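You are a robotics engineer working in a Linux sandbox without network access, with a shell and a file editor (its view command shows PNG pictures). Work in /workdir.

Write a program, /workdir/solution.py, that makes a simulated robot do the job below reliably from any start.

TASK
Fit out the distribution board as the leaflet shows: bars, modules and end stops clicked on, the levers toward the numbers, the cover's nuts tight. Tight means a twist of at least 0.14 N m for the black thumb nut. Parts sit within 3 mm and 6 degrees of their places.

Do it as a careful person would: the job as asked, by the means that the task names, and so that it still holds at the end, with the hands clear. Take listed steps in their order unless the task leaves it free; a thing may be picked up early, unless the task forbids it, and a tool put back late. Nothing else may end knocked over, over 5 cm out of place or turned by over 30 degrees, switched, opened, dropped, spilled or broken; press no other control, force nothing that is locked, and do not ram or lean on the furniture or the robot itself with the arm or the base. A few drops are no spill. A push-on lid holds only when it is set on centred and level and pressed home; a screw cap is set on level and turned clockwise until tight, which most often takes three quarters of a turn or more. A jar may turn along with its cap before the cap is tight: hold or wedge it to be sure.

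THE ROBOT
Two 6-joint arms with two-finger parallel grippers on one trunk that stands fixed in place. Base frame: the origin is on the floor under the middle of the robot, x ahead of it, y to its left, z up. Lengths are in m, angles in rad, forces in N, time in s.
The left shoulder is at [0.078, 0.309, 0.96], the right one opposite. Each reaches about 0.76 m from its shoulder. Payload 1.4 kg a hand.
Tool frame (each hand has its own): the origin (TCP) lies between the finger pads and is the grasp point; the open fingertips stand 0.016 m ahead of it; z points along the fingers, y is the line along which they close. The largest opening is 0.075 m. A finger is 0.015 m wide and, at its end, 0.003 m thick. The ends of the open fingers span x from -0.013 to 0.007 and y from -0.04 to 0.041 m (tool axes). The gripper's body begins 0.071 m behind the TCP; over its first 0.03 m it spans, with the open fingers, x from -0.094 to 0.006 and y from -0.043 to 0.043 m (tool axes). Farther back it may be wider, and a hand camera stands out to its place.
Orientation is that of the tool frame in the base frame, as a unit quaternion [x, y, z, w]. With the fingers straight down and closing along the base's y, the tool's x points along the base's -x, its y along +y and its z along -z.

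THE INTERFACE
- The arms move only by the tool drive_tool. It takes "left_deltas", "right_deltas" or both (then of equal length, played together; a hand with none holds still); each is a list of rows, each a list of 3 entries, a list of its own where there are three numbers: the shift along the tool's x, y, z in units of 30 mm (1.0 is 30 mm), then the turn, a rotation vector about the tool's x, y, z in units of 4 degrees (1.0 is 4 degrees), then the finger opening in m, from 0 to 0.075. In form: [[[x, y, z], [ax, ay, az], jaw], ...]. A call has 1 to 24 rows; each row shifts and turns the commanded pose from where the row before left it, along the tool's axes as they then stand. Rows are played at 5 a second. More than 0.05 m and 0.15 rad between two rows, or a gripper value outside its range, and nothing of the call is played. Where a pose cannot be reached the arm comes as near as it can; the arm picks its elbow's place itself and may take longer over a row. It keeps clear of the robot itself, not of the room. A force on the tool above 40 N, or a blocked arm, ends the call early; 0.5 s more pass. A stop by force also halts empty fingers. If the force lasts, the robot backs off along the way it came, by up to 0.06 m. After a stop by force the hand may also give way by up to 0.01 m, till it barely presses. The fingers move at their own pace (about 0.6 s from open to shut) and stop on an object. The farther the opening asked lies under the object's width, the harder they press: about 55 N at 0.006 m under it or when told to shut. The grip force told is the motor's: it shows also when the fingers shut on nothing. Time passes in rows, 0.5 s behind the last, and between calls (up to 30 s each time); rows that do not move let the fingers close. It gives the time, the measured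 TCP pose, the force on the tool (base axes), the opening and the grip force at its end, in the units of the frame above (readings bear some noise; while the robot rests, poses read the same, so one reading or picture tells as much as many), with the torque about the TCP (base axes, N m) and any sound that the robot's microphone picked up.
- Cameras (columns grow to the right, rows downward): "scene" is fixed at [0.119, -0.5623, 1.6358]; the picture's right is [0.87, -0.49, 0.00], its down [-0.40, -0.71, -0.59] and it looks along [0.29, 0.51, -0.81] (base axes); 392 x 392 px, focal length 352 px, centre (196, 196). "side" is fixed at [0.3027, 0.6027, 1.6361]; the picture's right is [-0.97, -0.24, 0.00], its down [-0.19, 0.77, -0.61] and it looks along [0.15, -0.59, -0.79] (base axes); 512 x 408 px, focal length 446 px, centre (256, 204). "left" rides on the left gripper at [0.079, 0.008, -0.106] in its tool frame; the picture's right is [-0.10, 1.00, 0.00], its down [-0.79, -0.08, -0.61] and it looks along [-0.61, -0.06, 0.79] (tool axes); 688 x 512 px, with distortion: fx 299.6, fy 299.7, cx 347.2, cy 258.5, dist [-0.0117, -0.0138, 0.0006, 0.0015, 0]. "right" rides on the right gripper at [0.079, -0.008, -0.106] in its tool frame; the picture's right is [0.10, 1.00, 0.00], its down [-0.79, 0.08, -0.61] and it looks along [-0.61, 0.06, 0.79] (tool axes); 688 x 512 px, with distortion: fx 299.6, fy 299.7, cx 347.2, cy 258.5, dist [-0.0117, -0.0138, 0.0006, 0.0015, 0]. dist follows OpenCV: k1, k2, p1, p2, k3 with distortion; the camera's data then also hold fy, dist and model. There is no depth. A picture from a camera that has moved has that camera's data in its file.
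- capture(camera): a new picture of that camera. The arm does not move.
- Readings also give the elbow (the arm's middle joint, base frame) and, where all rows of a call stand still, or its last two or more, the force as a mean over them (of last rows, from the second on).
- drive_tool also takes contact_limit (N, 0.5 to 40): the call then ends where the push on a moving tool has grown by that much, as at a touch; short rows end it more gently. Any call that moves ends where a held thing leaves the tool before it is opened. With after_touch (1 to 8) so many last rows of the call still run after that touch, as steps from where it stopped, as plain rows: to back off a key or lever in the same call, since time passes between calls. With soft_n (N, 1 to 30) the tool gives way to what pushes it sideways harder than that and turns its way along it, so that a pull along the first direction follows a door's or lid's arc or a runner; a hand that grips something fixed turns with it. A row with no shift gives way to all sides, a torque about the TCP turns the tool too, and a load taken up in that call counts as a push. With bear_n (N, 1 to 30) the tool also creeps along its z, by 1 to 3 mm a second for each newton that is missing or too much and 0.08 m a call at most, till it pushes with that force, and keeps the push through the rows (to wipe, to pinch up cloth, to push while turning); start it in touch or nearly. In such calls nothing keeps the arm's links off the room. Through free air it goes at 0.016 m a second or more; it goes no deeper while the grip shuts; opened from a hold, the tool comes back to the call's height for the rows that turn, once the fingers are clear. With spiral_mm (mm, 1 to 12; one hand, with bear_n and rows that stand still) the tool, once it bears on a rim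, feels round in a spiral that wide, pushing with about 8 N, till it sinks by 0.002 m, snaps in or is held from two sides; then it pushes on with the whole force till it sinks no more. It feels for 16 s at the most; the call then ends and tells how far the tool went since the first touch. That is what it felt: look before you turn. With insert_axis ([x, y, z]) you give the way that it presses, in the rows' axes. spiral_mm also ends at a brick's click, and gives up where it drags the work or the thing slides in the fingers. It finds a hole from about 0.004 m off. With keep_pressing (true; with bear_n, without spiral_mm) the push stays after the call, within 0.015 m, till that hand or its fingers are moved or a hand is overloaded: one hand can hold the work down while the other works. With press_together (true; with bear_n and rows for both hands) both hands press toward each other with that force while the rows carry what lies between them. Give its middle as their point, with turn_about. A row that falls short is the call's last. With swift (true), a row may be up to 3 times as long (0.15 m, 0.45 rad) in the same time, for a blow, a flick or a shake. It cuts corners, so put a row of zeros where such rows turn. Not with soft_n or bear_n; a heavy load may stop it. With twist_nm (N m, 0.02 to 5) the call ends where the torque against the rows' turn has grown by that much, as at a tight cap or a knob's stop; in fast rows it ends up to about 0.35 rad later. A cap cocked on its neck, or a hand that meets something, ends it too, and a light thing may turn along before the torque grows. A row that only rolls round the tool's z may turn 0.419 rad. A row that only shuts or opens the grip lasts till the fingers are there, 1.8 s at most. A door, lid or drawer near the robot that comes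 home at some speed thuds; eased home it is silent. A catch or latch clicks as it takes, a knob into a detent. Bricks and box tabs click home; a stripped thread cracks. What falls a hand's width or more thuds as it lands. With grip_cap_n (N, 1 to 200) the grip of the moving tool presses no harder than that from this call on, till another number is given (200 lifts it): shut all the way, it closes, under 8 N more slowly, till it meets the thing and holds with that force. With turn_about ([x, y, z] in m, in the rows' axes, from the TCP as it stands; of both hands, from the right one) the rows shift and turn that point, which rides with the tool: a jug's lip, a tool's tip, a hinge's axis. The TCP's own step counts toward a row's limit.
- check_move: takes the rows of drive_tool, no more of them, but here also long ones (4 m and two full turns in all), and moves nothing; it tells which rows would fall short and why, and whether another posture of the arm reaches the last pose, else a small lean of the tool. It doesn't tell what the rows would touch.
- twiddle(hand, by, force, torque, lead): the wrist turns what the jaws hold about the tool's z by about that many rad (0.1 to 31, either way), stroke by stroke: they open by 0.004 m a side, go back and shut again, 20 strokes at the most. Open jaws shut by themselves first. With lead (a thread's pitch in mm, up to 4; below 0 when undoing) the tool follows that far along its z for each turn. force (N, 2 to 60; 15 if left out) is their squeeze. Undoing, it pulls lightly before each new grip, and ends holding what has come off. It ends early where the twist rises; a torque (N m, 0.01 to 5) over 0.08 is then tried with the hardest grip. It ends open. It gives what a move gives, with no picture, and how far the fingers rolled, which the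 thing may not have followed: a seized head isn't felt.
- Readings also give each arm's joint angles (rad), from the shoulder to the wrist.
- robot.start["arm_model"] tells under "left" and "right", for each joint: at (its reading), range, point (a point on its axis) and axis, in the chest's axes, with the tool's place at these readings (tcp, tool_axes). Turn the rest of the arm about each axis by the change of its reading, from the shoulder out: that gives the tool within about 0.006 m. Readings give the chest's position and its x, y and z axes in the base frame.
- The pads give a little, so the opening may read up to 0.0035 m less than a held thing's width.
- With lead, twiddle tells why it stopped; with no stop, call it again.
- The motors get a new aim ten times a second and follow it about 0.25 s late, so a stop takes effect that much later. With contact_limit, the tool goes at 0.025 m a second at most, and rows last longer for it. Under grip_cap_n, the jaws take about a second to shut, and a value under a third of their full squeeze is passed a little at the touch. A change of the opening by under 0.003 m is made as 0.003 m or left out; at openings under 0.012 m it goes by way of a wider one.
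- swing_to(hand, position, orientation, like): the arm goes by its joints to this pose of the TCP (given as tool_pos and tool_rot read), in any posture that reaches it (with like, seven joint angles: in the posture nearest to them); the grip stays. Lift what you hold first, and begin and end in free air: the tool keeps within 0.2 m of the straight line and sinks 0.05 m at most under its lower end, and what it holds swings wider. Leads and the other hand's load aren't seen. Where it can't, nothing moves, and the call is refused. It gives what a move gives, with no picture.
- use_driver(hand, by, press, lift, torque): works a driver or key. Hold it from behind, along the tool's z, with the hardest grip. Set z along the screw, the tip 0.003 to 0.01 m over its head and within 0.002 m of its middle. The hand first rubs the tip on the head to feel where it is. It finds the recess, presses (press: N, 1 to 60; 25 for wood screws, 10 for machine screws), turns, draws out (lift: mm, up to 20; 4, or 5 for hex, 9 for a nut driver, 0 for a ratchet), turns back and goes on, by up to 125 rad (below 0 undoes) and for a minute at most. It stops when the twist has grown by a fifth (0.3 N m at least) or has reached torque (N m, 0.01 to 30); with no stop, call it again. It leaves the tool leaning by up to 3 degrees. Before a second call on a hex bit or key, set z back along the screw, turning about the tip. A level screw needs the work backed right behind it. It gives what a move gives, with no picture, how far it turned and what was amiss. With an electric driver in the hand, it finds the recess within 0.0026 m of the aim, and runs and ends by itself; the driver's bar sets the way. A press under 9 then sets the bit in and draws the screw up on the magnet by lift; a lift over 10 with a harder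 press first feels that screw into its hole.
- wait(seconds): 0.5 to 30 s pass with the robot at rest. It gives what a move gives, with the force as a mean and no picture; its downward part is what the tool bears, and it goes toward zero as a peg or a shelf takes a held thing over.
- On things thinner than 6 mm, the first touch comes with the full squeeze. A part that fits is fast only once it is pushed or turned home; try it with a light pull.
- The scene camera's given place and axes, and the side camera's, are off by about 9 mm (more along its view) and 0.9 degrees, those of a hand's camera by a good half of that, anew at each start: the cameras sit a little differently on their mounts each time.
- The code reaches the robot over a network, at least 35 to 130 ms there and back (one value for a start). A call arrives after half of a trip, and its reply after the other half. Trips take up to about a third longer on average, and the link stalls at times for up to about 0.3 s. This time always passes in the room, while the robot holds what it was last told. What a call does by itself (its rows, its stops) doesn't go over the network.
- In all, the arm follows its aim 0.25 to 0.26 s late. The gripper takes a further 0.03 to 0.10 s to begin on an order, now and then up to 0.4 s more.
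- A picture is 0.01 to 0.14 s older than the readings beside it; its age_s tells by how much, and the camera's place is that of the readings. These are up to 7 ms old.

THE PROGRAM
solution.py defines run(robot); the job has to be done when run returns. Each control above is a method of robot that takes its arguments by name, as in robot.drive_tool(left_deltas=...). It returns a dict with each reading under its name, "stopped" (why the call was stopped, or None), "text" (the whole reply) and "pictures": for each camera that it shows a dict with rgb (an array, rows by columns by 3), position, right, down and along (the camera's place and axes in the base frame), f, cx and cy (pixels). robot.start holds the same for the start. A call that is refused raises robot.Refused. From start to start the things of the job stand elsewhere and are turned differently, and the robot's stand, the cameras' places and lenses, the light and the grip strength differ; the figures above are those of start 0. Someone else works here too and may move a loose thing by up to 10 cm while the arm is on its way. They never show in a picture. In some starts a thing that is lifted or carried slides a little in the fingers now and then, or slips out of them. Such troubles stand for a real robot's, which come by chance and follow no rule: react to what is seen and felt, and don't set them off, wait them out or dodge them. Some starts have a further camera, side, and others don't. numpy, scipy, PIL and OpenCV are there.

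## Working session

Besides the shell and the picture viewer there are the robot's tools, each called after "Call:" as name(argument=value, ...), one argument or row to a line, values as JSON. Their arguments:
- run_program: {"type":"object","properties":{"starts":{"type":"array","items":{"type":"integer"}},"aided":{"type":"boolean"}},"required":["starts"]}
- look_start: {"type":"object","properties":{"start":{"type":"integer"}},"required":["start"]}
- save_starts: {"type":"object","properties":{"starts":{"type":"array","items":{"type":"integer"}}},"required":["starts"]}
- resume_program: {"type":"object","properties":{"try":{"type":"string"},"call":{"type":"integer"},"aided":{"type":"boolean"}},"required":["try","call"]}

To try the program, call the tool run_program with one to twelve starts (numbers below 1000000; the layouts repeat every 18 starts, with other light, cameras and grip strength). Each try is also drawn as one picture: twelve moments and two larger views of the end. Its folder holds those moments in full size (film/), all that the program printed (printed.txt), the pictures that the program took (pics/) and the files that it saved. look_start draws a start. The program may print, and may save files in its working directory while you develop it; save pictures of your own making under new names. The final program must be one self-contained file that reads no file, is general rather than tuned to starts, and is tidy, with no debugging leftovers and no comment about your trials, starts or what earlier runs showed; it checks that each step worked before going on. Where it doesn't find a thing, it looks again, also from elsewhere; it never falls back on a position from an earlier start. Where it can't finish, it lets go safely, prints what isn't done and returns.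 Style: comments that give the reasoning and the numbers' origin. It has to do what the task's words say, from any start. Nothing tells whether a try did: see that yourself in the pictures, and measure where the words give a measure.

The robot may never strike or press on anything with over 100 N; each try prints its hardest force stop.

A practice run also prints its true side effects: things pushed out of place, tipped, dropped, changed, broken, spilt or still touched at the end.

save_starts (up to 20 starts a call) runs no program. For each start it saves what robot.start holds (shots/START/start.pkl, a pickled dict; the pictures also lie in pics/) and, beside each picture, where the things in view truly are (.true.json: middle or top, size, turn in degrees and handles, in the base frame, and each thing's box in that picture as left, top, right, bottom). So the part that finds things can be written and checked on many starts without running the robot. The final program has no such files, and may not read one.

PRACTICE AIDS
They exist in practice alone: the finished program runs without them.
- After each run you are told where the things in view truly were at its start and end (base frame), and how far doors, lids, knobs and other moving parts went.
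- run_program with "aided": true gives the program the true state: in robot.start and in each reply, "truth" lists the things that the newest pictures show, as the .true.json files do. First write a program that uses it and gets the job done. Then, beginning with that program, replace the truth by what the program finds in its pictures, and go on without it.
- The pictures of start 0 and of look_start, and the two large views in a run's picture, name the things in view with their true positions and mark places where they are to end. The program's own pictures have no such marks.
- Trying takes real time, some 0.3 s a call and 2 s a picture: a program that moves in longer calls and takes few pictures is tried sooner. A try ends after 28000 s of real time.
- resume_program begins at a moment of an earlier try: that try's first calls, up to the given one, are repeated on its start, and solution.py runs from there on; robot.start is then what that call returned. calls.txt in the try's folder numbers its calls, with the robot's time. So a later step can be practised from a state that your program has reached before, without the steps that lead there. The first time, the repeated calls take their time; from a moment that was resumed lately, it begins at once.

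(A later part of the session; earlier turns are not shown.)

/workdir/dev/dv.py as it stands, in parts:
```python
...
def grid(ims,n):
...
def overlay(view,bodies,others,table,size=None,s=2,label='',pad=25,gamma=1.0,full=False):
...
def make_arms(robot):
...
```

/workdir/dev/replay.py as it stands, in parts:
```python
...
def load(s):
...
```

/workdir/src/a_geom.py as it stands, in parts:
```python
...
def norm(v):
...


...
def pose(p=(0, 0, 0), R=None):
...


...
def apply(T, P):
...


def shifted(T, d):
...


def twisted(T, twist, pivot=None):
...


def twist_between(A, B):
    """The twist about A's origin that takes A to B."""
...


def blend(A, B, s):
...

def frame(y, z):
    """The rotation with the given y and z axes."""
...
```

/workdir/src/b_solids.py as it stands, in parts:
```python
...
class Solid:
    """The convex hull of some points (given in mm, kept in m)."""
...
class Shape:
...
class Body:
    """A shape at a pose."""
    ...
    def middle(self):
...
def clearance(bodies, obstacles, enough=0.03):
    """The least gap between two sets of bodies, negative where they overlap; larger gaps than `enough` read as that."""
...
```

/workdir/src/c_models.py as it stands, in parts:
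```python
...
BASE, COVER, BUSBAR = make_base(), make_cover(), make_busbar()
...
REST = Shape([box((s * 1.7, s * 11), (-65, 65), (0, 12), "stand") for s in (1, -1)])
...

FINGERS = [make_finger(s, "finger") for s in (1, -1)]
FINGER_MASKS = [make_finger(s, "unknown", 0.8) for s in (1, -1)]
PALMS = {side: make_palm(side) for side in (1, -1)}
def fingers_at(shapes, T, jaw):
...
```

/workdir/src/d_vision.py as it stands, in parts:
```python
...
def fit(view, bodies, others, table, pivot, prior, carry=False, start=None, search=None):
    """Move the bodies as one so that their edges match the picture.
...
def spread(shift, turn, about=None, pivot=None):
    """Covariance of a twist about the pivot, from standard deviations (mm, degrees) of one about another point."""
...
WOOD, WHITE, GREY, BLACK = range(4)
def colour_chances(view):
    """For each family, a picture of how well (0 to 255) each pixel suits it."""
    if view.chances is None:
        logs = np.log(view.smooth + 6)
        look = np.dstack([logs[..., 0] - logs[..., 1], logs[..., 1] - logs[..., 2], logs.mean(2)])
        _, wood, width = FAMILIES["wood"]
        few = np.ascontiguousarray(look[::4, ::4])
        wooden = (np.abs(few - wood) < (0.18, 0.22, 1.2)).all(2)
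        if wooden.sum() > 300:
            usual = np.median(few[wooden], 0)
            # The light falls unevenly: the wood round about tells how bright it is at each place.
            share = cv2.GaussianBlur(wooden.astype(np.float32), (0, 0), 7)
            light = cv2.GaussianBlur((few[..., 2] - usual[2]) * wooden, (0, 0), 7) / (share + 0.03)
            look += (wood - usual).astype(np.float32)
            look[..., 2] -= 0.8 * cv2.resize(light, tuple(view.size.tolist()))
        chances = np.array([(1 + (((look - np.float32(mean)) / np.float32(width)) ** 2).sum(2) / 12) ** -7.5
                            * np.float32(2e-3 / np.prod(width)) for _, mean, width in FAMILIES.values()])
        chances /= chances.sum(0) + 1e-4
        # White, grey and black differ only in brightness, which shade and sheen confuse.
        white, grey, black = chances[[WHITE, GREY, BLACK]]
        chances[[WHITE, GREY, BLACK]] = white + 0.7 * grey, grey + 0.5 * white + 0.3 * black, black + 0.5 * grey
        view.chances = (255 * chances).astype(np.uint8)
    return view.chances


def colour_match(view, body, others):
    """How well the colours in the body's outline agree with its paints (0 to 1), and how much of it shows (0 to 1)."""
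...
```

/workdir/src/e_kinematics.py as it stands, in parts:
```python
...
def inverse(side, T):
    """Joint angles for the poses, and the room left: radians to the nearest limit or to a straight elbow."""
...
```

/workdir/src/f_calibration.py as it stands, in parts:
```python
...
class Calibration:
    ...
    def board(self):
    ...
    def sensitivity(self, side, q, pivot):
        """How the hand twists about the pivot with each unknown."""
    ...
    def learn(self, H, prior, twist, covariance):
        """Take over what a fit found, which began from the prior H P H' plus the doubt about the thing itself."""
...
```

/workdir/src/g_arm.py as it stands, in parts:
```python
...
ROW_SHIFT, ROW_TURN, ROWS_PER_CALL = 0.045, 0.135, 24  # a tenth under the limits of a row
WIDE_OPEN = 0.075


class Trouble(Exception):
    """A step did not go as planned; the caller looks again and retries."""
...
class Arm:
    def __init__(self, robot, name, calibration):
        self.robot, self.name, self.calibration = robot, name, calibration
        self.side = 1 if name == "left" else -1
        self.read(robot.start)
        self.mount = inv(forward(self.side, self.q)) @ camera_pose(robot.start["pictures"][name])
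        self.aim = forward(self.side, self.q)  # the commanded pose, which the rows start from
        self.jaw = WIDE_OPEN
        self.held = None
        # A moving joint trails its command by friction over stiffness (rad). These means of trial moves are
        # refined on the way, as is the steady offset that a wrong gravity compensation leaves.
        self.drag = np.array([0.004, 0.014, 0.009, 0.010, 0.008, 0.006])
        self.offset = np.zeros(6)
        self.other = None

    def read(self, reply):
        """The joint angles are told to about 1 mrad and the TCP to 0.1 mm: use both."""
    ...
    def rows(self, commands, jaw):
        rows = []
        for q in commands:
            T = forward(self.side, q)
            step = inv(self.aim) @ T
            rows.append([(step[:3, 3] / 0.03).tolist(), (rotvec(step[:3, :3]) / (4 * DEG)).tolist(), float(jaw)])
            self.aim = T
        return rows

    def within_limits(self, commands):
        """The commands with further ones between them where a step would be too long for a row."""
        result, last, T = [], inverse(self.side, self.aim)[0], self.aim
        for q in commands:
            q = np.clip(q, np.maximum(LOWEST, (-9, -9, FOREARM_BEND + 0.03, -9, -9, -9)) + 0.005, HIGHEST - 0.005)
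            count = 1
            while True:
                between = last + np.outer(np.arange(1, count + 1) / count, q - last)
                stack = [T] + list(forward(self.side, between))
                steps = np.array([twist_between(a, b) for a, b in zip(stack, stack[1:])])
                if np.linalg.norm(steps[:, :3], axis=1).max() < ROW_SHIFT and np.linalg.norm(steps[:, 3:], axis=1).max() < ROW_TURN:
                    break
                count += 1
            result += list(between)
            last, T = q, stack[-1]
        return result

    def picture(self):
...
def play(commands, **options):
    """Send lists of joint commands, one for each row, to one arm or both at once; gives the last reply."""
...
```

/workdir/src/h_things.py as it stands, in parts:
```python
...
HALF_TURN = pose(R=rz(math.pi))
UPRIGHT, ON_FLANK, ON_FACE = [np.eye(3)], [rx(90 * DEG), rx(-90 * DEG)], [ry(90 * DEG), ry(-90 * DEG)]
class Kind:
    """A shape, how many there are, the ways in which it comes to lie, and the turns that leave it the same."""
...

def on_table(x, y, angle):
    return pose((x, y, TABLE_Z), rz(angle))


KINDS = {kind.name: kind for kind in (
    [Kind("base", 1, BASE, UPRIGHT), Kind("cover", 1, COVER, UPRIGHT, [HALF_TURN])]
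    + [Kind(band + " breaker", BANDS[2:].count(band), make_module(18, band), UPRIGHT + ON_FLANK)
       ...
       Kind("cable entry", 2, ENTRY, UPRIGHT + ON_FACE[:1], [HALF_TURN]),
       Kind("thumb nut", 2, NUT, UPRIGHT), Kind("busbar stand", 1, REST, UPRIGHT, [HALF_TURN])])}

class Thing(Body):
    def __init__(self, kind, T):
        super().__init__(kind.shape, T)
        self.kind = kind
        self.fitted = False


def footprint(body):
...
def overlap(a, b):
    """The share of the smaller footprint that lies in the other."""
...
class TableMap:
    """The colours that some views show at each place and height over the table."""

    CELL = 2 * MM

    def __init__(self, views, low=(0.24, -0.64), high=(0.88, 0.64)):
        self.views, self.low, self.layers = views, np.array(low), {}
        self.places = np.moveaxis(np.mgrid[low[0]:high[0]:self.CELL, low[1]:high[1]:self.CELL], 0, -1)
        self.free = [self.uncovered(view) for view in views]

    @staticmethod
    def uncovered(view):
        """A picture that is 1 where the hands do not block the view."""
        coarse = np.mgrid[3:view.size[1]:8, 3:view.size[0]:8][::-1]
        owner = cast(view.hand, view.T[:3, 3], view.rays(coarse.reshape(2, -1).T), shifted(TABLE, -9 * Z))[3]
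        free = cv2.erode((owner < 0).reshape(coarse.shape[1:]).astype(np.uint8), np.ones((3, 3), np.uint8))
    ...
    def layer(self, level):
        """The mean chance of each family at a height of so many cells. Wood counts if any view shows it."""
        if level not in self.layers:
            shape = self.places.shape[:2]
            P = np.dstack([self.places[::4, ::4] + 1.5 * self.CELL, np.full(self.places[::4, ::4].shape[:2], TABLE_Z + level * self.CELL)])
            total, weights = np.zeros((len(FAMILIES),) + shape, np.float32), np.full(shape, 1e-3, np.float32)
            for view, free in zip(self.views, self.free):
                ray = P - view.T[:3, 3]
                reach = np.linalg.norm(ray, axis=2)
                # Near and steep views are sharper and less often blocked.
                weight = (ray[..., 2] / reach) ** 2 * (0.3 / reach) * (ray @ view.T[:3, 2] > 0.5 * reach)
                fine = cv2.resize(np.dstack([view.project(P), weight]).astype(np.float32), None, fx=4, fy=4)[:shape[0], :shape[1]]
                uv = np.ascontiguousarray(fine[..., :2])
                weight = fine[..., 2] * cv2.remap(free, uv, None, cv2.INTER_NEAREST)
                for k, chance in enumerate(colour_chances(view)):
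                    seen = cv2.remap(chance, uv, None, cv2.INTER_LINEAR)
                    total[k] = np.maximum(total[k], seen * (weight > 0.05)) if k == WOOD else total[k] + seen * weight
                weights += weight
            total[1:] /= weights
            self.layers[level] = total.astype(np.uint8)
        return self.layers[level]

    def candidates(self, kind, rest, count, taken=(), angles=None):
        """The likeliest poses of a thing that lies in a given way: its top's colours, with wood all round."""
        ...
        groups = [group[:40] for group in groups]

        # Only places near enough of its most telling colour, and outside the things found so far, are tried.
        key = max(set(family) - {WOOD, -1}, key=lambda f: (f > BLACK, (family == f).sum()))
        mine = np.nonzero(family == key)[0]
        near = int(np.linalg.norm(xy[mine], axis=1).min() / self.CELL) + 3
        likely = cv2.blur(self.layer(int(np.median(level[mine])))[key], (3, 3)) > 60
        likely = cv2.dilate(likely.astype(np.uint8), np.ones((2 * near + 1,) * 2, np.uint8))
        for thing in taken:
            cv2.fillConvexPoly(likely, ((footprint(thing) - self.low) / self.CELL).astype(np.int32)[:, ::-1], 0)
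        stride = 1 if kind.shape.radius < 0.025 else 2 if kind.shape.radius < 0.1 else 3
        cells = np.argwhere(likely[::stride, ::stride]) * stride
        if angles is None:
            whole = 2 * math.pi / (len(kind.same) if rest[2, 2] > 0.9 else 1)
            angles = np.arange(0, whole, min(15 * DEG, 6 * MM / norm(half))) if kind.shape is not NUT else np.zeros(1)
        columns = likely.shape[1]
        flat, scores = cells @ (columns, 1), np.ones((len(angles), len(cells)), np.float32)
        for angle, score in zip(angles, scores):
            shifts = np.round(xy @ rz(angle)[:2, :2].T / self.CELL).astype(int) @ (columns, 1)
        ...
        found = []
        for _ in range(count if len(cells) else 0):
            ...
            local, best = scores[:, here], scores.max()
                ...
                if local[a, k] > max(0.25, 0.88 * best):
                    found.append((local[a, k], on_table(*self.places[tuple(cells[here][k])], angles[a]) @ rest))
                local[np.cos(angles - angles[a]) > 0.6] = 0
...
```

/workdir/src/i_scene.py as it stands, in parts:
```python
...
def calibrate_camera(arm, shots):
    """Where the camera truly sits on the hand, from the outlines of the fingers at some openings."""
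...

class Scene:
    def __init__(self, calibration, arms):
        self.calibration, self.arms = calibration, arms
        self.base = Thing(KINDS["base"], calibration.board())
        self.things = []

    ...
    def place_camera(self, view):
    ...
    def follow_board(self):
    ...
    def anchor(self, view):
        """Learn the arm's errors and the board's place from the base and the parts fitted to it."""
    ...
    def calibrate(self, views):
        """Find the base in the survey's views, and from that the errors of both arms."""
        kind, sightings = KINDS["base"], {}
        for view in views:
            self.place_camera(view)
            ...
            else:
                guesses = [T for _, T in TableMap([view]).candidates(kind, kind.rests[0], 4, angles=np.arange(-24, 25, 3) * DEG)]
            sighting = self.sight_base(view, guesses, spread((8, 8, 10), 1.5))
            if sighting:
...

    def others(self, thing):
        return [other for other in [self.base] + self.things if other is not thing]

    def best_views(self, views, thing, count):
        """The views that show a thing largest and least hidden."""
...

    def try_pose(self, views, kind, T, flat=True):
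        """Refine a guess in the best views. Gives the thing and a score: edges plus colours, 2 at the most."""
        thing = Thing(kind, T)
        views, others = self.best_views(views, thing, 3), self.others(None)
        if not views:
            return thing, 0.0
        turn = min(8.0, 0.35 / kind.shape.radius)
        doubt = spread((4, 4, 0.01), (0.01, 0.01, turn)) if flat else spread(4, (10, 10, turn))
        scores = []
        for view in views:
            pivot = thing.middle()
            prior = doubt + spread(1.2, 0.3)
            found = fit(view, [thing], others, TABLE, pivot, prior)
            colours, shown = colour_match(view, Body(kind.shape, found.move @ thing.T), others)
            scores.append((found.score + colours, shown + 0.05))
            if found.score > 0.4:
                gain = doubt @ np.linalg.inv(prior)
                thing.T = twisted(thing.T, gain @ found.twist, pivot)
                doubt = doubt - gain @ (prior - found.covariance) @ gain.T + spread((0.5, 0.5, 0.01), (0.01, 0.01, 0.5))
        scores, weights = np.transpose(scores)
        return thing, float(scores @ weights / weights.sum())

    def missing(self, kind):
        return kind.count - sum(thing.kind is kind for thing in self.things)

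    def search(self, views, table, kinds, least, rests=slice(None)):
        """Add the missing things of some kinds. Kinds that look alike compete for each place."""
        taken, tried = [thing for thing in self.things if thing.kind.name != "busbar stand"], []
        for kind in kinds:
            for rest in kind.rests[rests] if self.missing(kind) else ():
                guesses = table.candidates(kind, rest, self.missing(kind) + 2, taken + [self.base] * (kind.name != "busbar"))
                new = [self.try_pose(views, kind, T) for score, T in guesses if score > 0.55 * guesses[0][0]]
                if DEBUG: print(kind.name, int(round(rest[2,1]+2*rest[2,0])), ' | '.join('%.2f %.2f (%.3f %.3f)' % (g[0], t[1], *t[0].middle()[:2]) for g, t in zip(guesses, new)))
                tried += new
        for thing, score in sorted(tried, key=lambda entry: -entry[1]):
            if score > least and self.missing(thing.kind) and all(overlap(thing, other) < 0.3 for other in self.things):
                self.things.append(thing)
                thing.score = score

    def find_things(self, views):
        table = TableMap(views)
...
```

View /workdir/tmp/a.png

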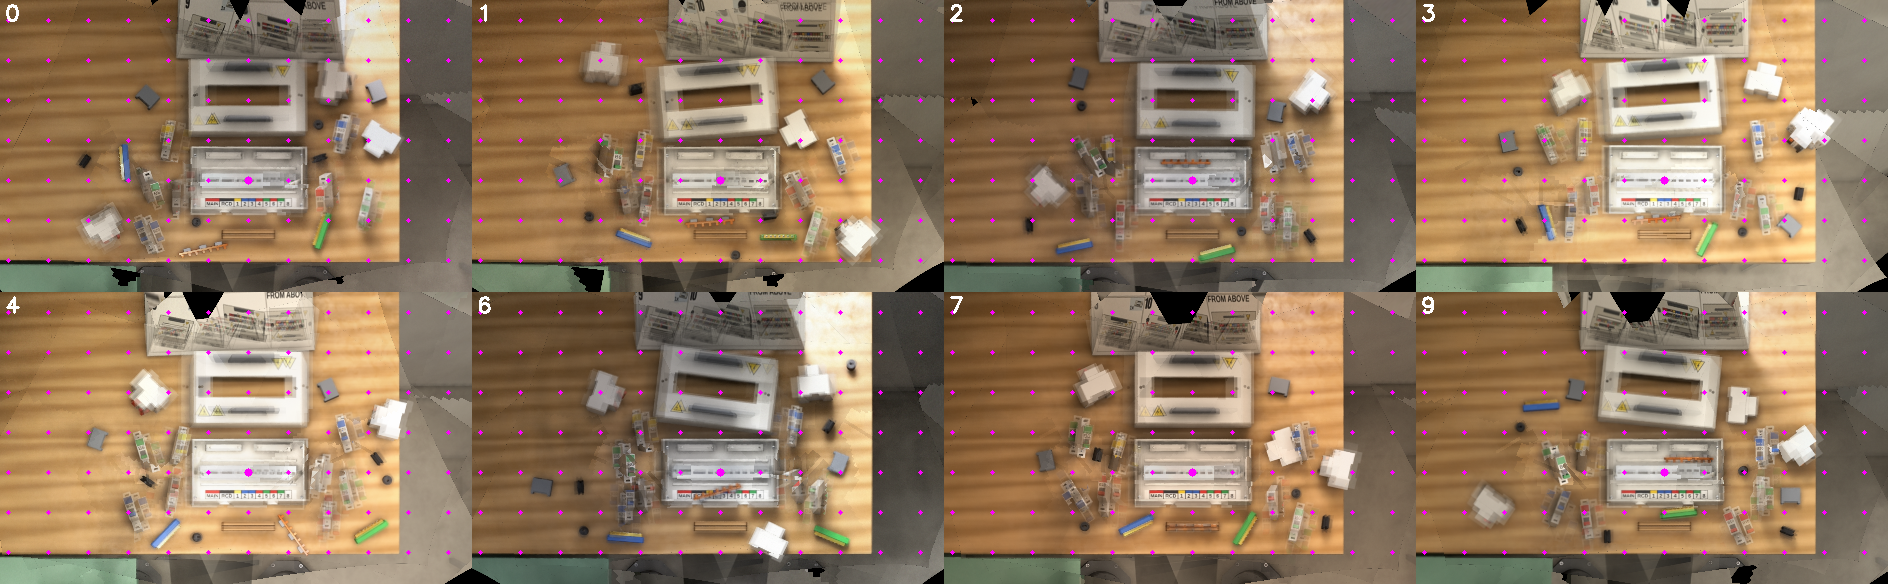

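```bash
cd /workdir && python - <<'E'
s=open('src/h_things.py').read()
s=s.replace('''    """The colours that some views show at each place and height over the table."""

    CELL = 2 * MM

    def __init__(self, views, low=(0.24, -0.64), high=(0.88, 0.64)):
        self.views, self.low, self.layers = views, np.array(low), {}
''','''    """The colours that some views show at each place and height over the table, on a grid in the frame T."""

    CELL = 2 * MM

    def __init__(self, views, T, low, high):
        self.views, self.T, self.low, self.layers = views, T, np.array(low), {}
''')
s=s.replace('''            P = np.dstack([self.places[::4, ::4] + 1.5 * self.CELL, np.full(self.places[::4, ::4].shape[:2], TABLE_Z + level * self.CELL)])
''','''            # Every fourth cell is projected and the rest filled in between.
            P = apply(self.T, np.insert(self.places[::4, ::4] + 1.5 * self.CELL, 2, level * self.CELL, axis=2))
''')
s=s.replace('''            cv2.fillConvexPoly(likely, ((footprint(thing) - self.low) / self.CELL).astype(np.int32)[:, ::-1], 0)
''','''            outline = footprint(Body(thing.shape, inv(self.T) @ thing.T))
            cv2.fillConvexPoly(likely, ((outline - self.low) / self.CELL).astype(np.int32)[:, ::-1], 0)
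''')
s=s.replace("found.append((local[a, k], on_table(*self.places[tuple(cells[here][k])], angles[a]) @ rest))",
"found.append((local[a, k], self.T @ pose((*self.places[tuple(cells[here][k])], 0), rz(angles[a])) @ rest))")
s=s.replace('''def on_table(x, y, angle):
    return pose((x, y, TABLE_Z), rz(angle))


''','')
s=s.replace('''        self.fitted = False
''','''        self.fitted = False
        self.flat = True  # it lies on the bare table, which tells its height and tilt
''')
s=s.replace(''', Kind("busbar stand", 1, REST, UPRIGHT, [HALF_TURN])])}''','''])}''')
s=s.replace('''[Kind("base", 1, BASE, UPRIGHT), Kind("cover"''','''[Kind("cover"''')
s=s.replace('''KINDS = {kind.name''','''BASE_KIND = Kind("base", 1, BASE, UPRIGHT)
KINDS = {kind.name''')
open('src/h_things.py','w').write(s)

s=open('src/i_scene.py').read()
s=s.replace('''        self.base = Thing(KINDS["base"], calibration.board())
''','''        self.base = Thing(BASE_KIND, calibration.board())
        self.fixtures = []  # the busbar's stand and the leaflet
        self.table_low, self.table_high = np.array([-0.3, -0.6]), np.array([0.38, 0.6])  # in the board's frame
''')
s=s.replace('''        kind, sightings = KINDS["base"], {}
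''','''        sightings = {}
''').replace('''                guesses = [T for _, T in TableMap([view]).candidates(kind, kind.rests[0], 4, angles=np.arange(-24, 25, 3) * DEG)]
''','''                table = TableMap([view], TABLE, (0.25, -0.5), (0.8, 0.5))
                guesses = [T for _, T in table.candidates(BASE_KIND, BASE_KIND.rests[0], 4, angles=np.arange(-24, 25, 3) * DEG)]
''')
s=s.replace("for other in [self.base] + self.things if other","for other in [self.base] + self.fixtures + self.things if other")
a=s.index("    def try_pose")
s=s[:a]+'''    def try_pose(self, views, kind, T, flat=True):
        """Refine a guess in the best views. Gives the thing and a score: edges plus colours, 2 at the most."""
        thing = Thing(kind, T)
        thing.flat = flat
        views, others = self.best_views(views, thing, 3), self.others(None)
        doubt, scores = pose_doubt(thing, 4, min(8.0, 0.35 / kind.shape.radius)), [(0.0, 1e-3)]
        for view in views + views[:1] * (not flat):
            pivot = thing.middle()
            prior = doubt + spread(1.2, 0.3)
            found = fit(view, [thing], others, TABLE, pivot, prior)
            colours, shown = colour_match(view, Body(kind.shape, found.move @ thing.T), others)
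            scores.append((found.score + colours, shown + 0.05))
            if found.score > 0.4:
                gain = doubt @ np.linalg.inv(prior)
                thing.T = twisted(thing.T, gain @ found.twist, pivot)
                doubt = doubt - gain @ (prior - found.covariance) @ gain.T + pose_doubt(thing, 0.5, 0.5)
        scores, weights = np.transpose(scores)
        return thing, float(scores @ weights / weights.sum())

    def try_propped(self, views, thing):
        """A thing that lies on the base or the stand is higher than on the table, and may lean: try some ways."""
        long_axis = thing.T[:3, np.argmax(thing.shape.high - thing.shape.low)]
        tried = []
        for lean in (0, 25, -25):
            T = twisted(thing.T, np.concatenate([3 * MM * Z, long_axis * lean * DEG]), thing.middle())
            while clearance([Body(thing.shape, T)], [self.base] + self.fixtures[:1]) < -2 * MM:
                T = shifted(T, 2 * MM * Z)
            tried.append(self.try_pose(views, thing.kind, T, False))
        return max(tried, key=lambda entry: entry[1])

    def missing(self, kind):
        return kind.count - sum(thing.kind is kind for thing in self.things)

    def search(self, views, table, kinds, rests=slice(None), in_base=False):
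        """Add the missing things of some kinds. Kinds that look alike compete for each place."""
        taken, tried = self.things + self.fixtures[1:] + [self.base] * (not in_base), []
        for kind in kinds:
            for rest in kind.rests[rests] if self.missing(kind) else ():
                guesses = table.candidates(kind, rest, self.missing(kind) + 2, taken)
                for score, T in guesses:
                    if score > 0.55 * guesses[0][0]:
                        tried.append(self.try_pose(views, kind, T))
                        if clearance(tried[-1][:1], [self.base] + self.fixtures[:1]) < -1 * MM and in_base:
                            tried[-1] = self.try_propped(views, tried[-1][0])
                        if DEBUG: print(kind.name, int(round(rest[2,1]+2*rest[2,0])), '%.2f %.2f' % (score, tried[-1][1]), tried[-1][0].middle(), tried[-1][0].T[2,:3])
        for thing, score in sorted(tried, key=lambda entry: -entry[1]):
            if score > 0.9 and self.missing(thing.kind) and all(overlap(thing, other) < 0.3 for other in self.things):
                self.things.append(thing)
                thing.score = score

    def find_fixtures(self, views):
        """The table's edges, the leaflet behind the board, and the stand in front of it."""
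        table = TableMap(views, self.base.T, self.table_low, self.table_high)
        wood = table.layer(0)[WOOD] > 128
        xs, ys = table.places[:, 0, 0], table.places[0, :, 1]
        rows, columns = xs[wood.mean(1) > 0.2], ys[wood.mean(0) > 0.15]
        self.table_low, self.table_high = np.array([rows[0], columns[0]]), np.array([rows[-1], columns[-1]])
        # The leaflet is 0.4 m wide and leans back by 20 degrees from a line 0.3 m behind the board's middle.
        bare = np.convolve(wood[(xs > 0.31) & (xs < 0.34)].mean(0), np.ones(int(0.4 / table.CELL)), "same")
        y = ys[np.where(np.abs(ys) < 0.1, bare, np.inf).argmin()] / MM
        leaflet = Shape([Solid([(x, y + dy, z) for x, z in ((297, 0), (405, 310), (480, 0)) for dy in (-220, 220)], "unknown")], 8)
        stand = Body(REST, self.base.T @ pose((-0.135, 0, 0)))
        for view in self.best_views(views, stand, 2):
            found = fit(view, [stand], [self.base], TABLE, stand.middle(), spread((3, 3, 0.3), (0.1, 0.1, 2)))
            if found.score > 0.4:
                stand.T = found.move @ stand.T
        self.fixtures = [stand, Body(leaflet, self.base.T)]

    def find_things(self, views):
        """Look for all that is missing, first in the ways in which each thing usually lies."""
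        table = TableMap(views, self.base.T, self.table_low - 0.06, self.table_high)
        table.limit = self.table_low
        breakers = [KINDS[band + " breaker"] for band in ("yellow", "blue", "red", "green")]
        self.search(views, table, [KINDS["cover"]])
        self.search(views, table, breakers, slice(1))
        self.search(views, table, [KINDS["busbar"]], in_base=True)
        for names in (("blue bar", "green bar"), ("main switch", "leakage breaker", "blank module"),
                      ("end stop", "cable entry", "thumb nut")):
            self.search(views, table, [KINDS[name] for name in names])
        self.search(views, table, list(KINDS.values()), in_base=True)
'''
s=s.replace('''class Scene:''','''def pose_doubt(thing, shift, turn):
    """The covariance of a loose thing's pose, from so many mm and degrees in the ways in which it is free."""
    return spread((shift, shift, 0.01), (0.01, 0.01, turn)) if thing.flat else spread(shift, 1.5 * turn)


class Scene:''')
s=s.replace("        table.limit = self.table_low\n","")
open('src/i_scene.py','w').write(s)
s=open('src/h_things.py').read()
s=s.replace('''        for thing in taken:
            outline''','''        likely[:25], likely[:, :25] = 0, 0  # the map begins beside the table
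        for thing in taken:
            outline''')
open('src/h_things.py','w').write(s)
s=open('src/d_vision.py').read()
s=s.replace("black + 0.5 * grey","black + 0.6 * grey + 0.12 * white")
open('src/d_vision.py','w').write(s)
E
cat > tmp/t.py <<'E'
exec(open('dev/replay.py').read())
import json
DEBUG=len(sys.argv)==2
for s in map(int,sys.argv[1:]):
    sc,views=load(s); sc.calibrate(views); t=time.time()
    for v in views: sc.place_camera(v); sc.anchor(v)
    sc.find_fixtures(views); sc.find_things(views)
    print(s,'%.0fs'%(time.time()-t),' '.join('%s%s:%.2f'%(x.kind.name[:2]+x.kind.name[-3:],'' if x.T[2,2]>.9 else '_',x.score) for x in sc.things if x.score<1.35),'MISSING',[k.name for k in KINDS.values() if sc.missing(k)],sc.table_low,(inv(sc.base.T)@sc.fixtures[0].T)[:2,3]*1e3)
    tr=json.load(open(f'shots/{s}/pics/000_scene.true.json'))['things']; C=np.array([x['centre'] for x in tr]); M=np.array([x.middle() for x in sc.things])
    j=np.linalg.norm(C[:,None]-M,axis=2).argmin(1); A=cv2.estimateAffinePartial2D(M[j,:2].astype('f4')*1e3,C[:,:2].astype('f4')*1e3,ransacReprojThreshold=5)[0]
    err=np.c_[M[j,:2]*1e3@A[:,:2].T+A[:,2]-C[:,:2]*1e3,(M[j,2]-C[:,2])*1e3]
    print('   scale %.3f'%norm(A[0,:2]),[(x['name'],sc.things[k].kind.name,e.round(1)) for x,k,e in zip(tr,j,err) if norm(e)>2.5 or sc.things[k].kind.name.split()[-1] not in x['name'] or ('band' in x['name'] and x['name'][:3]!=sc.things[k].kind.name[:3])])
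    bb=[x for x in sc.things if x.kind.name=='busbar'][0]
    cv2.imwrite(f'tmp/bb{s}.png',np.hstack([cv2.copyMakeBorder(i,0,200-i.shape[0],0,480-i.shape[1],0) for i in [overlay(v,[bb],sc.others(bb),TABLE,size=(479,199),pad=8,label=str(s)) for v in sc.best_views(views,bb,2)]]))
    pickle.dump([(x.kind.name,inv(sc.base.T)@x.T,x.flat) for x in sc.things]+[sc.base.T],open(f'tmp/layout{s}.pkl','wb'))
E
(python tmp/t.py 0 2 4 6 8 > tmp/o1 & python tmp/t.py 1 3 5 7 9 > tmp/o2; wait; cat tmp/o1 tmp/o2); python - <<'E'
exec(open('/workdir/dev/dv.py').read())
cv2.imwrite('/workdir/tmp/a.png',grid([cv2.imread(f'/workdir/tmp/bb{s}.png') for s in (2,6,7,8,9,4)],2))
E
```

```text
0 25s bubar_:1.20 thnut:1.30 thnut:1.20 MISSING [] [-0.206 -0.382] [-135.127    1.436]
   scale 1.001 []
2 28s bubar_:1.34 thnut:1.32 thnut:1.21 MISSING [] [-0.206 -0.38 ] [-134.885    0.689]
   scale 1.001 []
4 29s reker:1.34 bubar_:1.08 blbar_:1.17 thnut:1.20 catry:1.17 thnut:1.15 MISSING [] [-0.206 -0.38 ] [-134.632   -0.206]
   scale 1.001 []
6 34s bubar_:1.24 thnut:1.33 thnut:1.03 MISSING [] [-0.206 -0.382] [-135.09    -1.027]
   scale 1.000 []
8 34s bubar_:1.32 catry:1.30 thnut:1.21 MISSING [] [-0.206 -0.38 ] [-135.094    1.328]
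   scale 1.001 []
1 28s bubar_:1.25 grbar:1.17 thnut:1.30 thnut:1.15 MISSING [] [-0.206 -0.38 ] [-134.969   -1.073]
   scale 1.002 []
3 23s thnut:1.25 MISSING [] [-0.21 -0.38] [-134.608   -1.211]
   scale 1.001 []
5 27s bubar_:1.31 catry:1.32 thnut:1.16 thnut:1.06 MISSING [] [-0.206 -0.38 ] [-135.093    1.26 ]
   scale 1.002 []
7 33s bubar:1.26 thnut:1.34 thnut:1.28 MISSING [] [-0.206 -0.382] [-135.056    1.155]
   scale 1.000 []
9 39s bubar_:1.34 thnut:1.23 MISSING [] [-0.206 -0.38 ] [-134.798    0.84 ]
   scale 1.001 []
```

View /workdir/tmp/a.png

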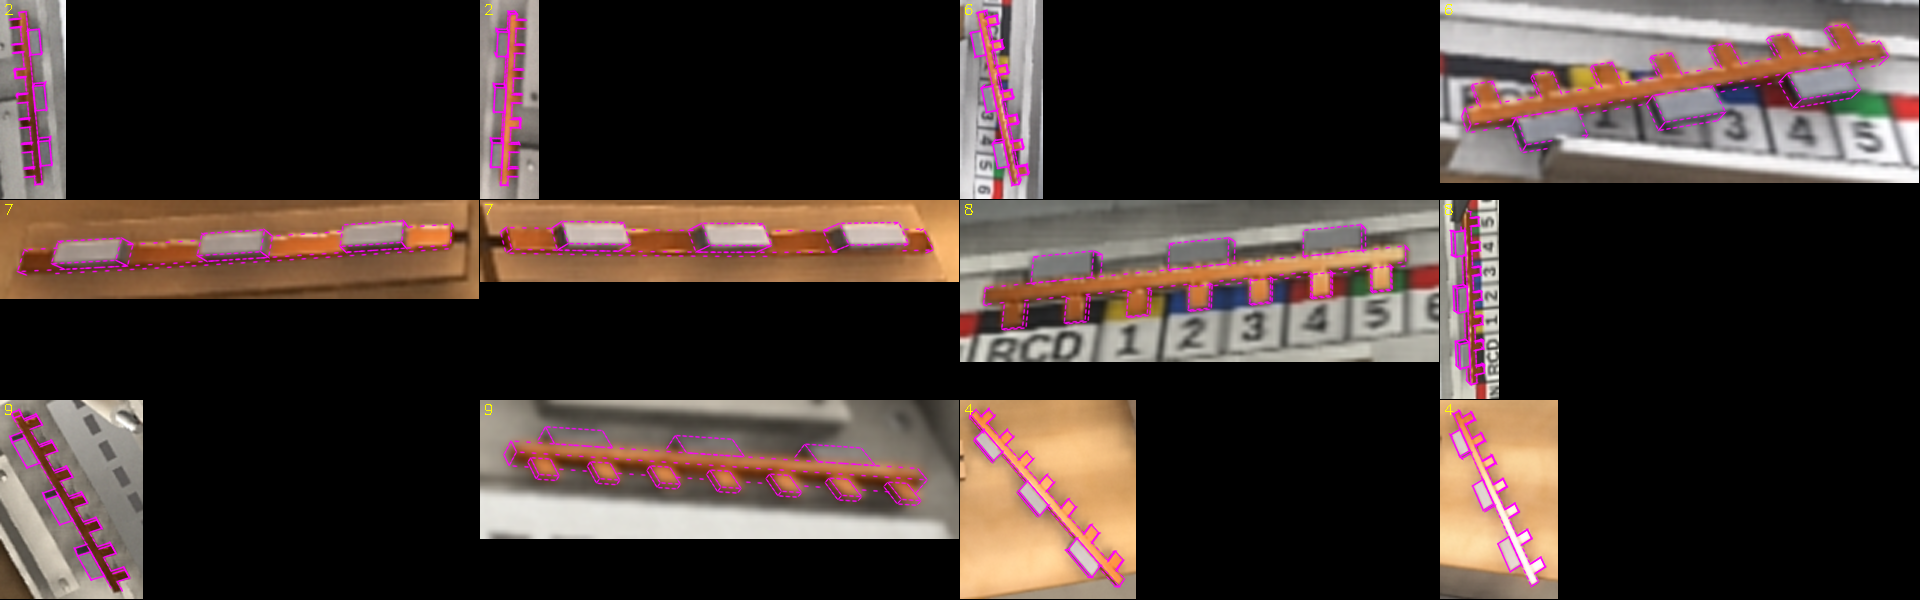

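```bash
cd /workdir
python - <<'E'
s=open('/workdir/src/g_arm.py').read()
a=s.index("        # A moving joint trails"); b=s.index("        self.other = None")
s=s[:a]+'''        self.command = self.q.copy()
        # A joint stops short of its command by its friction over its stiffness: row 0 when turning up, row 1 when
        # turning down. It is measured anew at every slow move.
        self.lag = np.array([DRAG, -DRAG])
'''+s[b:]
s=s.replace('''WIDE_OPEN = 0.075
''','''WIDE_OPEN = 0.075
DRAG = np.array([4, 13, 10, 11, 8, 6]) * 1e-3  # rad by which each joint usually trails its command
FINEST = np.array([0.6, 0.7, 0.8, 1.5, 2, 3]) * 1e-3  # rad; smaller turns than these are not worth unsticking a joint
''')
s=s.replace('''            self.aim = T
        return rows
''','''            self.aim, self.command = T, q
        return rows

    def lead(self, path):
        """Commands that make the joints themselves follow a path of angles, and the way in which each turns last."""
        commands, command, at, way = [], self.command.copy(), self.q.copy(), np.zeros(6, int)
        for q in path:
            moves = (np.abs(q - at) > FINEST) | ((q - at) * way > 0)
            way = np.where(moves, np.sign(q - at), way).astype(int)
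            at = np.where(moves, q, at)
            command = np.where(moves, q + np.where(way > 0, self.lag[0], self.lag[1]), command)
            commands.append(command)
        return commands, way

    def follow(self, path, slow=False, **options):
        commands, way = self.lead(path)
        reply = play({self: commands}, **options)
        if slow and not reply["stopped"]:
            lag = np.clip((self.command - self.q) * way, -0.5 * DRAG, 2.5 * DRAG) * way
            self.lag = np.where([way > 0, way < 0], lag, self.lag)
        return reply

    def motors(self, T):
        q, room = self.calibration.motors(self.side, T)
        if room < 0.005:
            raise Trouble("the %s arm cannot reach there" % self.name)
        return q

    def line(self, T, step):
        """Joint angles along the straight line from where the tool is to the pose T, a step (m) apart."""
        start = self.tool()
        way = twist_between(start, T)
        count = max(1, math.ceil(max(norm(way[:3]), 0.2 * norm(way[3:])) / step))
        return [self.motors(blend(start, T, (k + 1) / count)) for k in range(count)]

    def settle(self, T, tolerance, point=(0, 0, 0), tries=6):
        """Nudge the joints until a point of the tool is within the tolerance of its goal; gives the miss."""
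        for attempt in range(tries + 1):
            tool = self.tool()
            miss = max(norm(apply(T, point) - apply(tool, point)), 0.04 * norm(twist_between(tool, T)[3:]))
            if DEBUG: print('   settle', (apply(tool, point) - apply(T, point)) / MM, (self.q - self.motors(T)) * 1e3, (self.command - self.q) * 1e3)
            if miss < tolerance or attempt == tries:
                return miss
            self.follow(self.line(T, 4 * MM) + [self.motors(T)], slow=True)
''')
s=s.replace("result, last, T = [], inverse(self.side, self.aim)[0], self.aim","result, last, T = [], self.command, self.aim")
open('/workdir/src/g_arm.py','w').write(s)
E
cat > /workdir/dev/build.py <<'E'
"""concatenate src into dev/lib.py (with dev helpers) and import it"""
import glob,sys,os,importlib.util
def source(): return ''.join(open(f).read() for f in sorted(glob.glob('/workdir/src/[a-y]_*.py')))
def load():
    import types
    m=types.ModuleType('lib'); sys.modules['lib']=m
    exec(compile(open('/workdir/dev/dv.py').read(),'/workdir/dev/dv.py','exec'),m.__dict__); return m
E
cat >> /workdir/dev/dv.py <<'E'
class Counted:
    """robot wrapper that counts calls and logs them"""
    def __init__(s,robot,n=0): s.__dict__.update(robot=robot,n=n,verbose=False,t=0)
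    def __getattr__(s,k):
        v=getattr(s.robot,k)
        if not callable(v) or k=='Refused': return v
        def f(**kw):
            s.n+=1; r=v(**kw); s.t=r.get('time_s',s.t)
            extra={x:r[x] for x in r if not x.startswith(('left_','right_','chest')) and x not in('time_s','text','pictures','stopped','truth')}
            if extra or r.get('stopped'): print('   [call %d %s]'%(s.n,k),r.get('stopped'),extra)
            return r
        return f
def _ids():
    d={'kind:'+k:v for k,v in KINDS.items()}; d.update({'shape:'+k:v.shape for k,v in KINDS.items()}); d.update(basekind=BASE_KIND,base=BASE,rest=REST); return d
def save_state(name,obj,robot):
    ids={id(v):k for k,v in _ids().items()}; ids[id(robot)]='robot'
    class P(pickle.Pickler):
        def persistent_id(s,o): return ids.get(id(o))
    P(open(name+'.state','wb')).dump((obj,robot.n)); print('STATE',name,'at call',robot.n,'t',robot.t)
def load_state(path,robot):
    ids=_ids(); ids['robot']=robot
    class U(pickle.Unpickler):
        def persistent_load(s,k): return ids[k]
    obj,robot.n=U(open(path,'rb')).load(); return obj
E
cat >> /workdir/src/i_scene.py <<'E'

    def locate(self, view, thing, shift=3.0, turn=4.0):
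        """Measure a loose thing anew; it may be so many mm and degrees from where it is believed. Gives its score."""
        calibration, pivot, others = self.calibration, thing.middle(), self.others(thing)
        H = -calibration.sensitivity(view.arm.side, view.q, pivot)
        doubt = pose_doubt(thing, shift, turn)
        prior = H @ calibration.P @ H.T + doubt + spread(0.1, 0.05)
        found = fit(view, [thing], others, TABLE, pivot, prior)
        colours, shown = colour_match(view, Body(thing.shape, found.move @ thing.T), others)
        if found.score > 0.4 and found.score + colours > 0.9:
            calibration.learn(H, prior, found.twist, found.covariance)
            thing.T = twisted(thing.T, doubt @ np.linalg.solve(prior, found.twist), pivot)
            self.follow_board()
            self.place_camera(view)
        if DEBUG: print('   locate', thing.kind.name, 'edges %.2f/%d colours %.2f shown %.2f' % (found.score, found.count, colours, shown), found.twist[:3] / MM, found.twist[3:] / DEG)
        return found.score + colours

    def locate_held(self, view, shift=2.0, turn=4.0):
        """Measure how the thing sits in the hand. The flat jaws leave it little freedom but to slide and swivel."""
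        arm = view.arm
        thing, tool = arm.held, self.calibration.tool(arm.side, view.q)
        thing.T = tool @ arm.grip
        pivot, others = apply(tool, PAD), self.others(thing)
        axes = np.kron(np.eye(2), tool[:3, :3])
        prior = axes @ spread((shift, 0.5, shift), (0.35 * turn, turn, 0.35 * turn)) @ axes.T
        found = fit(view, [thing], others, TABLE, pivot, prior)
        colours, shown = colour_match(view, Body(thing.shape, found.move @ thing.T), others)
        if found.score > 0.4:
            thing.T = found.move @ thing.T
            arm.grip = inv(tool) @ thing.T
        if DEBUG: print('   held', thing.kind.name, 'edges %.2f/%d colours %.2f shown %.2f' % (found.score, found.count, colours, shown), found.twist[:3] @ tool[:3, :3] / MM, found.twist[3:] @ tool[:3, :3] / DEG, 'sd', np.sqrt(np.diag(found.covariance))[:3] / MM)
        return found.score + colours
E
cat >> /workdir/src/c_models.py <<'E'


def hand_at(side, T, jaw):
    return fingers_at(FINGERS, T, jaw) + [Body(PALMS[side], T)]
E
sed -i 's/^FINGERS = /PAD = np.array([0, 0, 0.01])  # the middle of the pads at the fingertips\nFINGERS = /' /workdir/src/c_models.py
cat > /workdir/solution.py <<'E'
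import sys; sys.path.insert(0,'/workdir/dev'); import build; lib=build.load(); globals().update({k:v for k,v in vars(lib).items() if not k.startswith('__')})
SURVEY=[[0.06,0.34,1.5,1.37,1.42,0.03],[0.18,0.58,1.33,1.1,2.0,-1.75],[0.55,0.41,1.66,0.84,2.26,-1.88],[0.38,0.45,1.45,1.25,1.6,0.6],[0.08,0.72,1.19,1.26,0.9,1.82],[-0.31,0.68,1.44,0.73,0.97,1.93]]
@logged
def run(robot):
    robot=Counted(robot); cal,L,R=make_arms(robot); sc=Scene(cal,(L,R)); views=[]
    for k,q in enumerate(SURVEY):
        q=np.array(q); play({L:[q,q],R:[q,q]})
        if k==0:
            shots={L:[],R:[]}
            for w in (0.04,0.012,None):
                for a in (L,R): shots[a].append((a.picture(),a.width)); a.jaw=w or a.jaw
                if w: play({L:[q]*3,R:[q]*3})
            for a in (L,R): calibrate_camera(a,shots[a])
        views+=[sc.view(a) for a in (L,R)]
    views=[views[2*k+j] for k in (0,3,4,2,5,1) for j in(0,1)]
    sc.calibrate(views)
    for v in views: sc.anchor(v)
    sc.find_fixtures(views); sc.find_things(views)
    q=np.array([-0.5,0.1,1.68,1.35,1.58,-0.3]); play({L:[q,q],R:[q,q]})
    for t in sc.things: print(t.kind.name,t.middle(),t.score)
    save_state('survey',sc,robot)
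E
```

```text
(no output)
```

Call:
run_program(
  starts=[0],
)

```text
start 0: the program ran to its end; ended at 57 s after 27 calls; force stops 0; side effects: none; picture: runs/013_start0/film.png
truly, at the start (base frame, m): black cable entry middle [0.532, 0.367, 0.751], turned 145.0 degrees; black cable entry middle [0.541, -0.219, 0.751], turned 108.0 degrees; copper busbar middle [0.313, 0.073, 0.743], turned 101.0 degrees; board cover middle [0.676, -0.035, 0.771], turned -90.0 degrees; wide red main switch middle [0.365, 0.316, 0.758], turned -139.0 degrees; wide black leakage breaker middle [0.715, -0.26, 0.758], turned -85.0 degrees; yellow band breaker middle [0.575, 0.161, 0.778], turned -102.0 degrees; blue band breaker middle [0.343, 0.208, 0.778], turned -68.0 degrees; blue band breaker middle [0.594, -0.281, 0.778], turned -103.0 degrees; red band breaker middle [0.461, -0.242, 0.778], turned -87.0 degrees; green band breaker middle [0.472, 0.216, 0.778], turned -72.0 degrees; red band breaker middle [0.443, 0.141, 0.778], turned -90.0 degrees; green band breaker middle [0.424, -0.332, 0.778], turned -103.0 degrees; plain blank module middle [0.581, -0.366, 0.749], turned 35.0 degrees; grey end stop middle [0.691, 0.212, 0.745], turned -42.0 degrees; black thumb nut middle [0.381, 0.091, 0.747], turned 96.0 degrees
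truly, at the end (base frame, m): black cable entry middle [0.532, 0.367, 0.751], turned 145.0 degrees; black cable entry middle [0.541, -0.219, 0.751], turned 108.0 degrees; copper busbar middle [0.313, 0.073, 0.743], turned 101.0 degrees; board cover middle [0.676, -0.035, 0.771], turned -90.0 degrees; wide red main switch middle [0.365, 0.316, 0.758], turned -139.0 degrees; wide black leakage breaker middle [0.715, -0.26, 0.758], turned -85.0 degrees; yellow band breaker middle [0.575, 0.161, 0.778], turned -102.0 degrees; blue band breaker middle [0.343, 0.208, 0.778], turned -68.0 degrees; blue band breaker middle [0.594, -0.281, 0.778], turned -103.0 degrees; red band breaker middle [0.461, -0.242, 0.778], turned -87.0 degrees; green band breaker middle [0.472, 0.216, 0.778], turned -72.0 degrees; red band breaker middle [0.443, 0.141, 0.778], turned -90.0 degrees; green band breaker middle [0.424, -0.332, 0.778], turned -103.0 degrees; plain blank module middle [0.581, -0.366, 0.749], turned 35.0 degrees; grey end stop middle [0.691, 0.212, 0.745], turned -42.0 degrees; black thumb nut middle [0.381, 0.091, 0.747], turned 96.0 degrees
```

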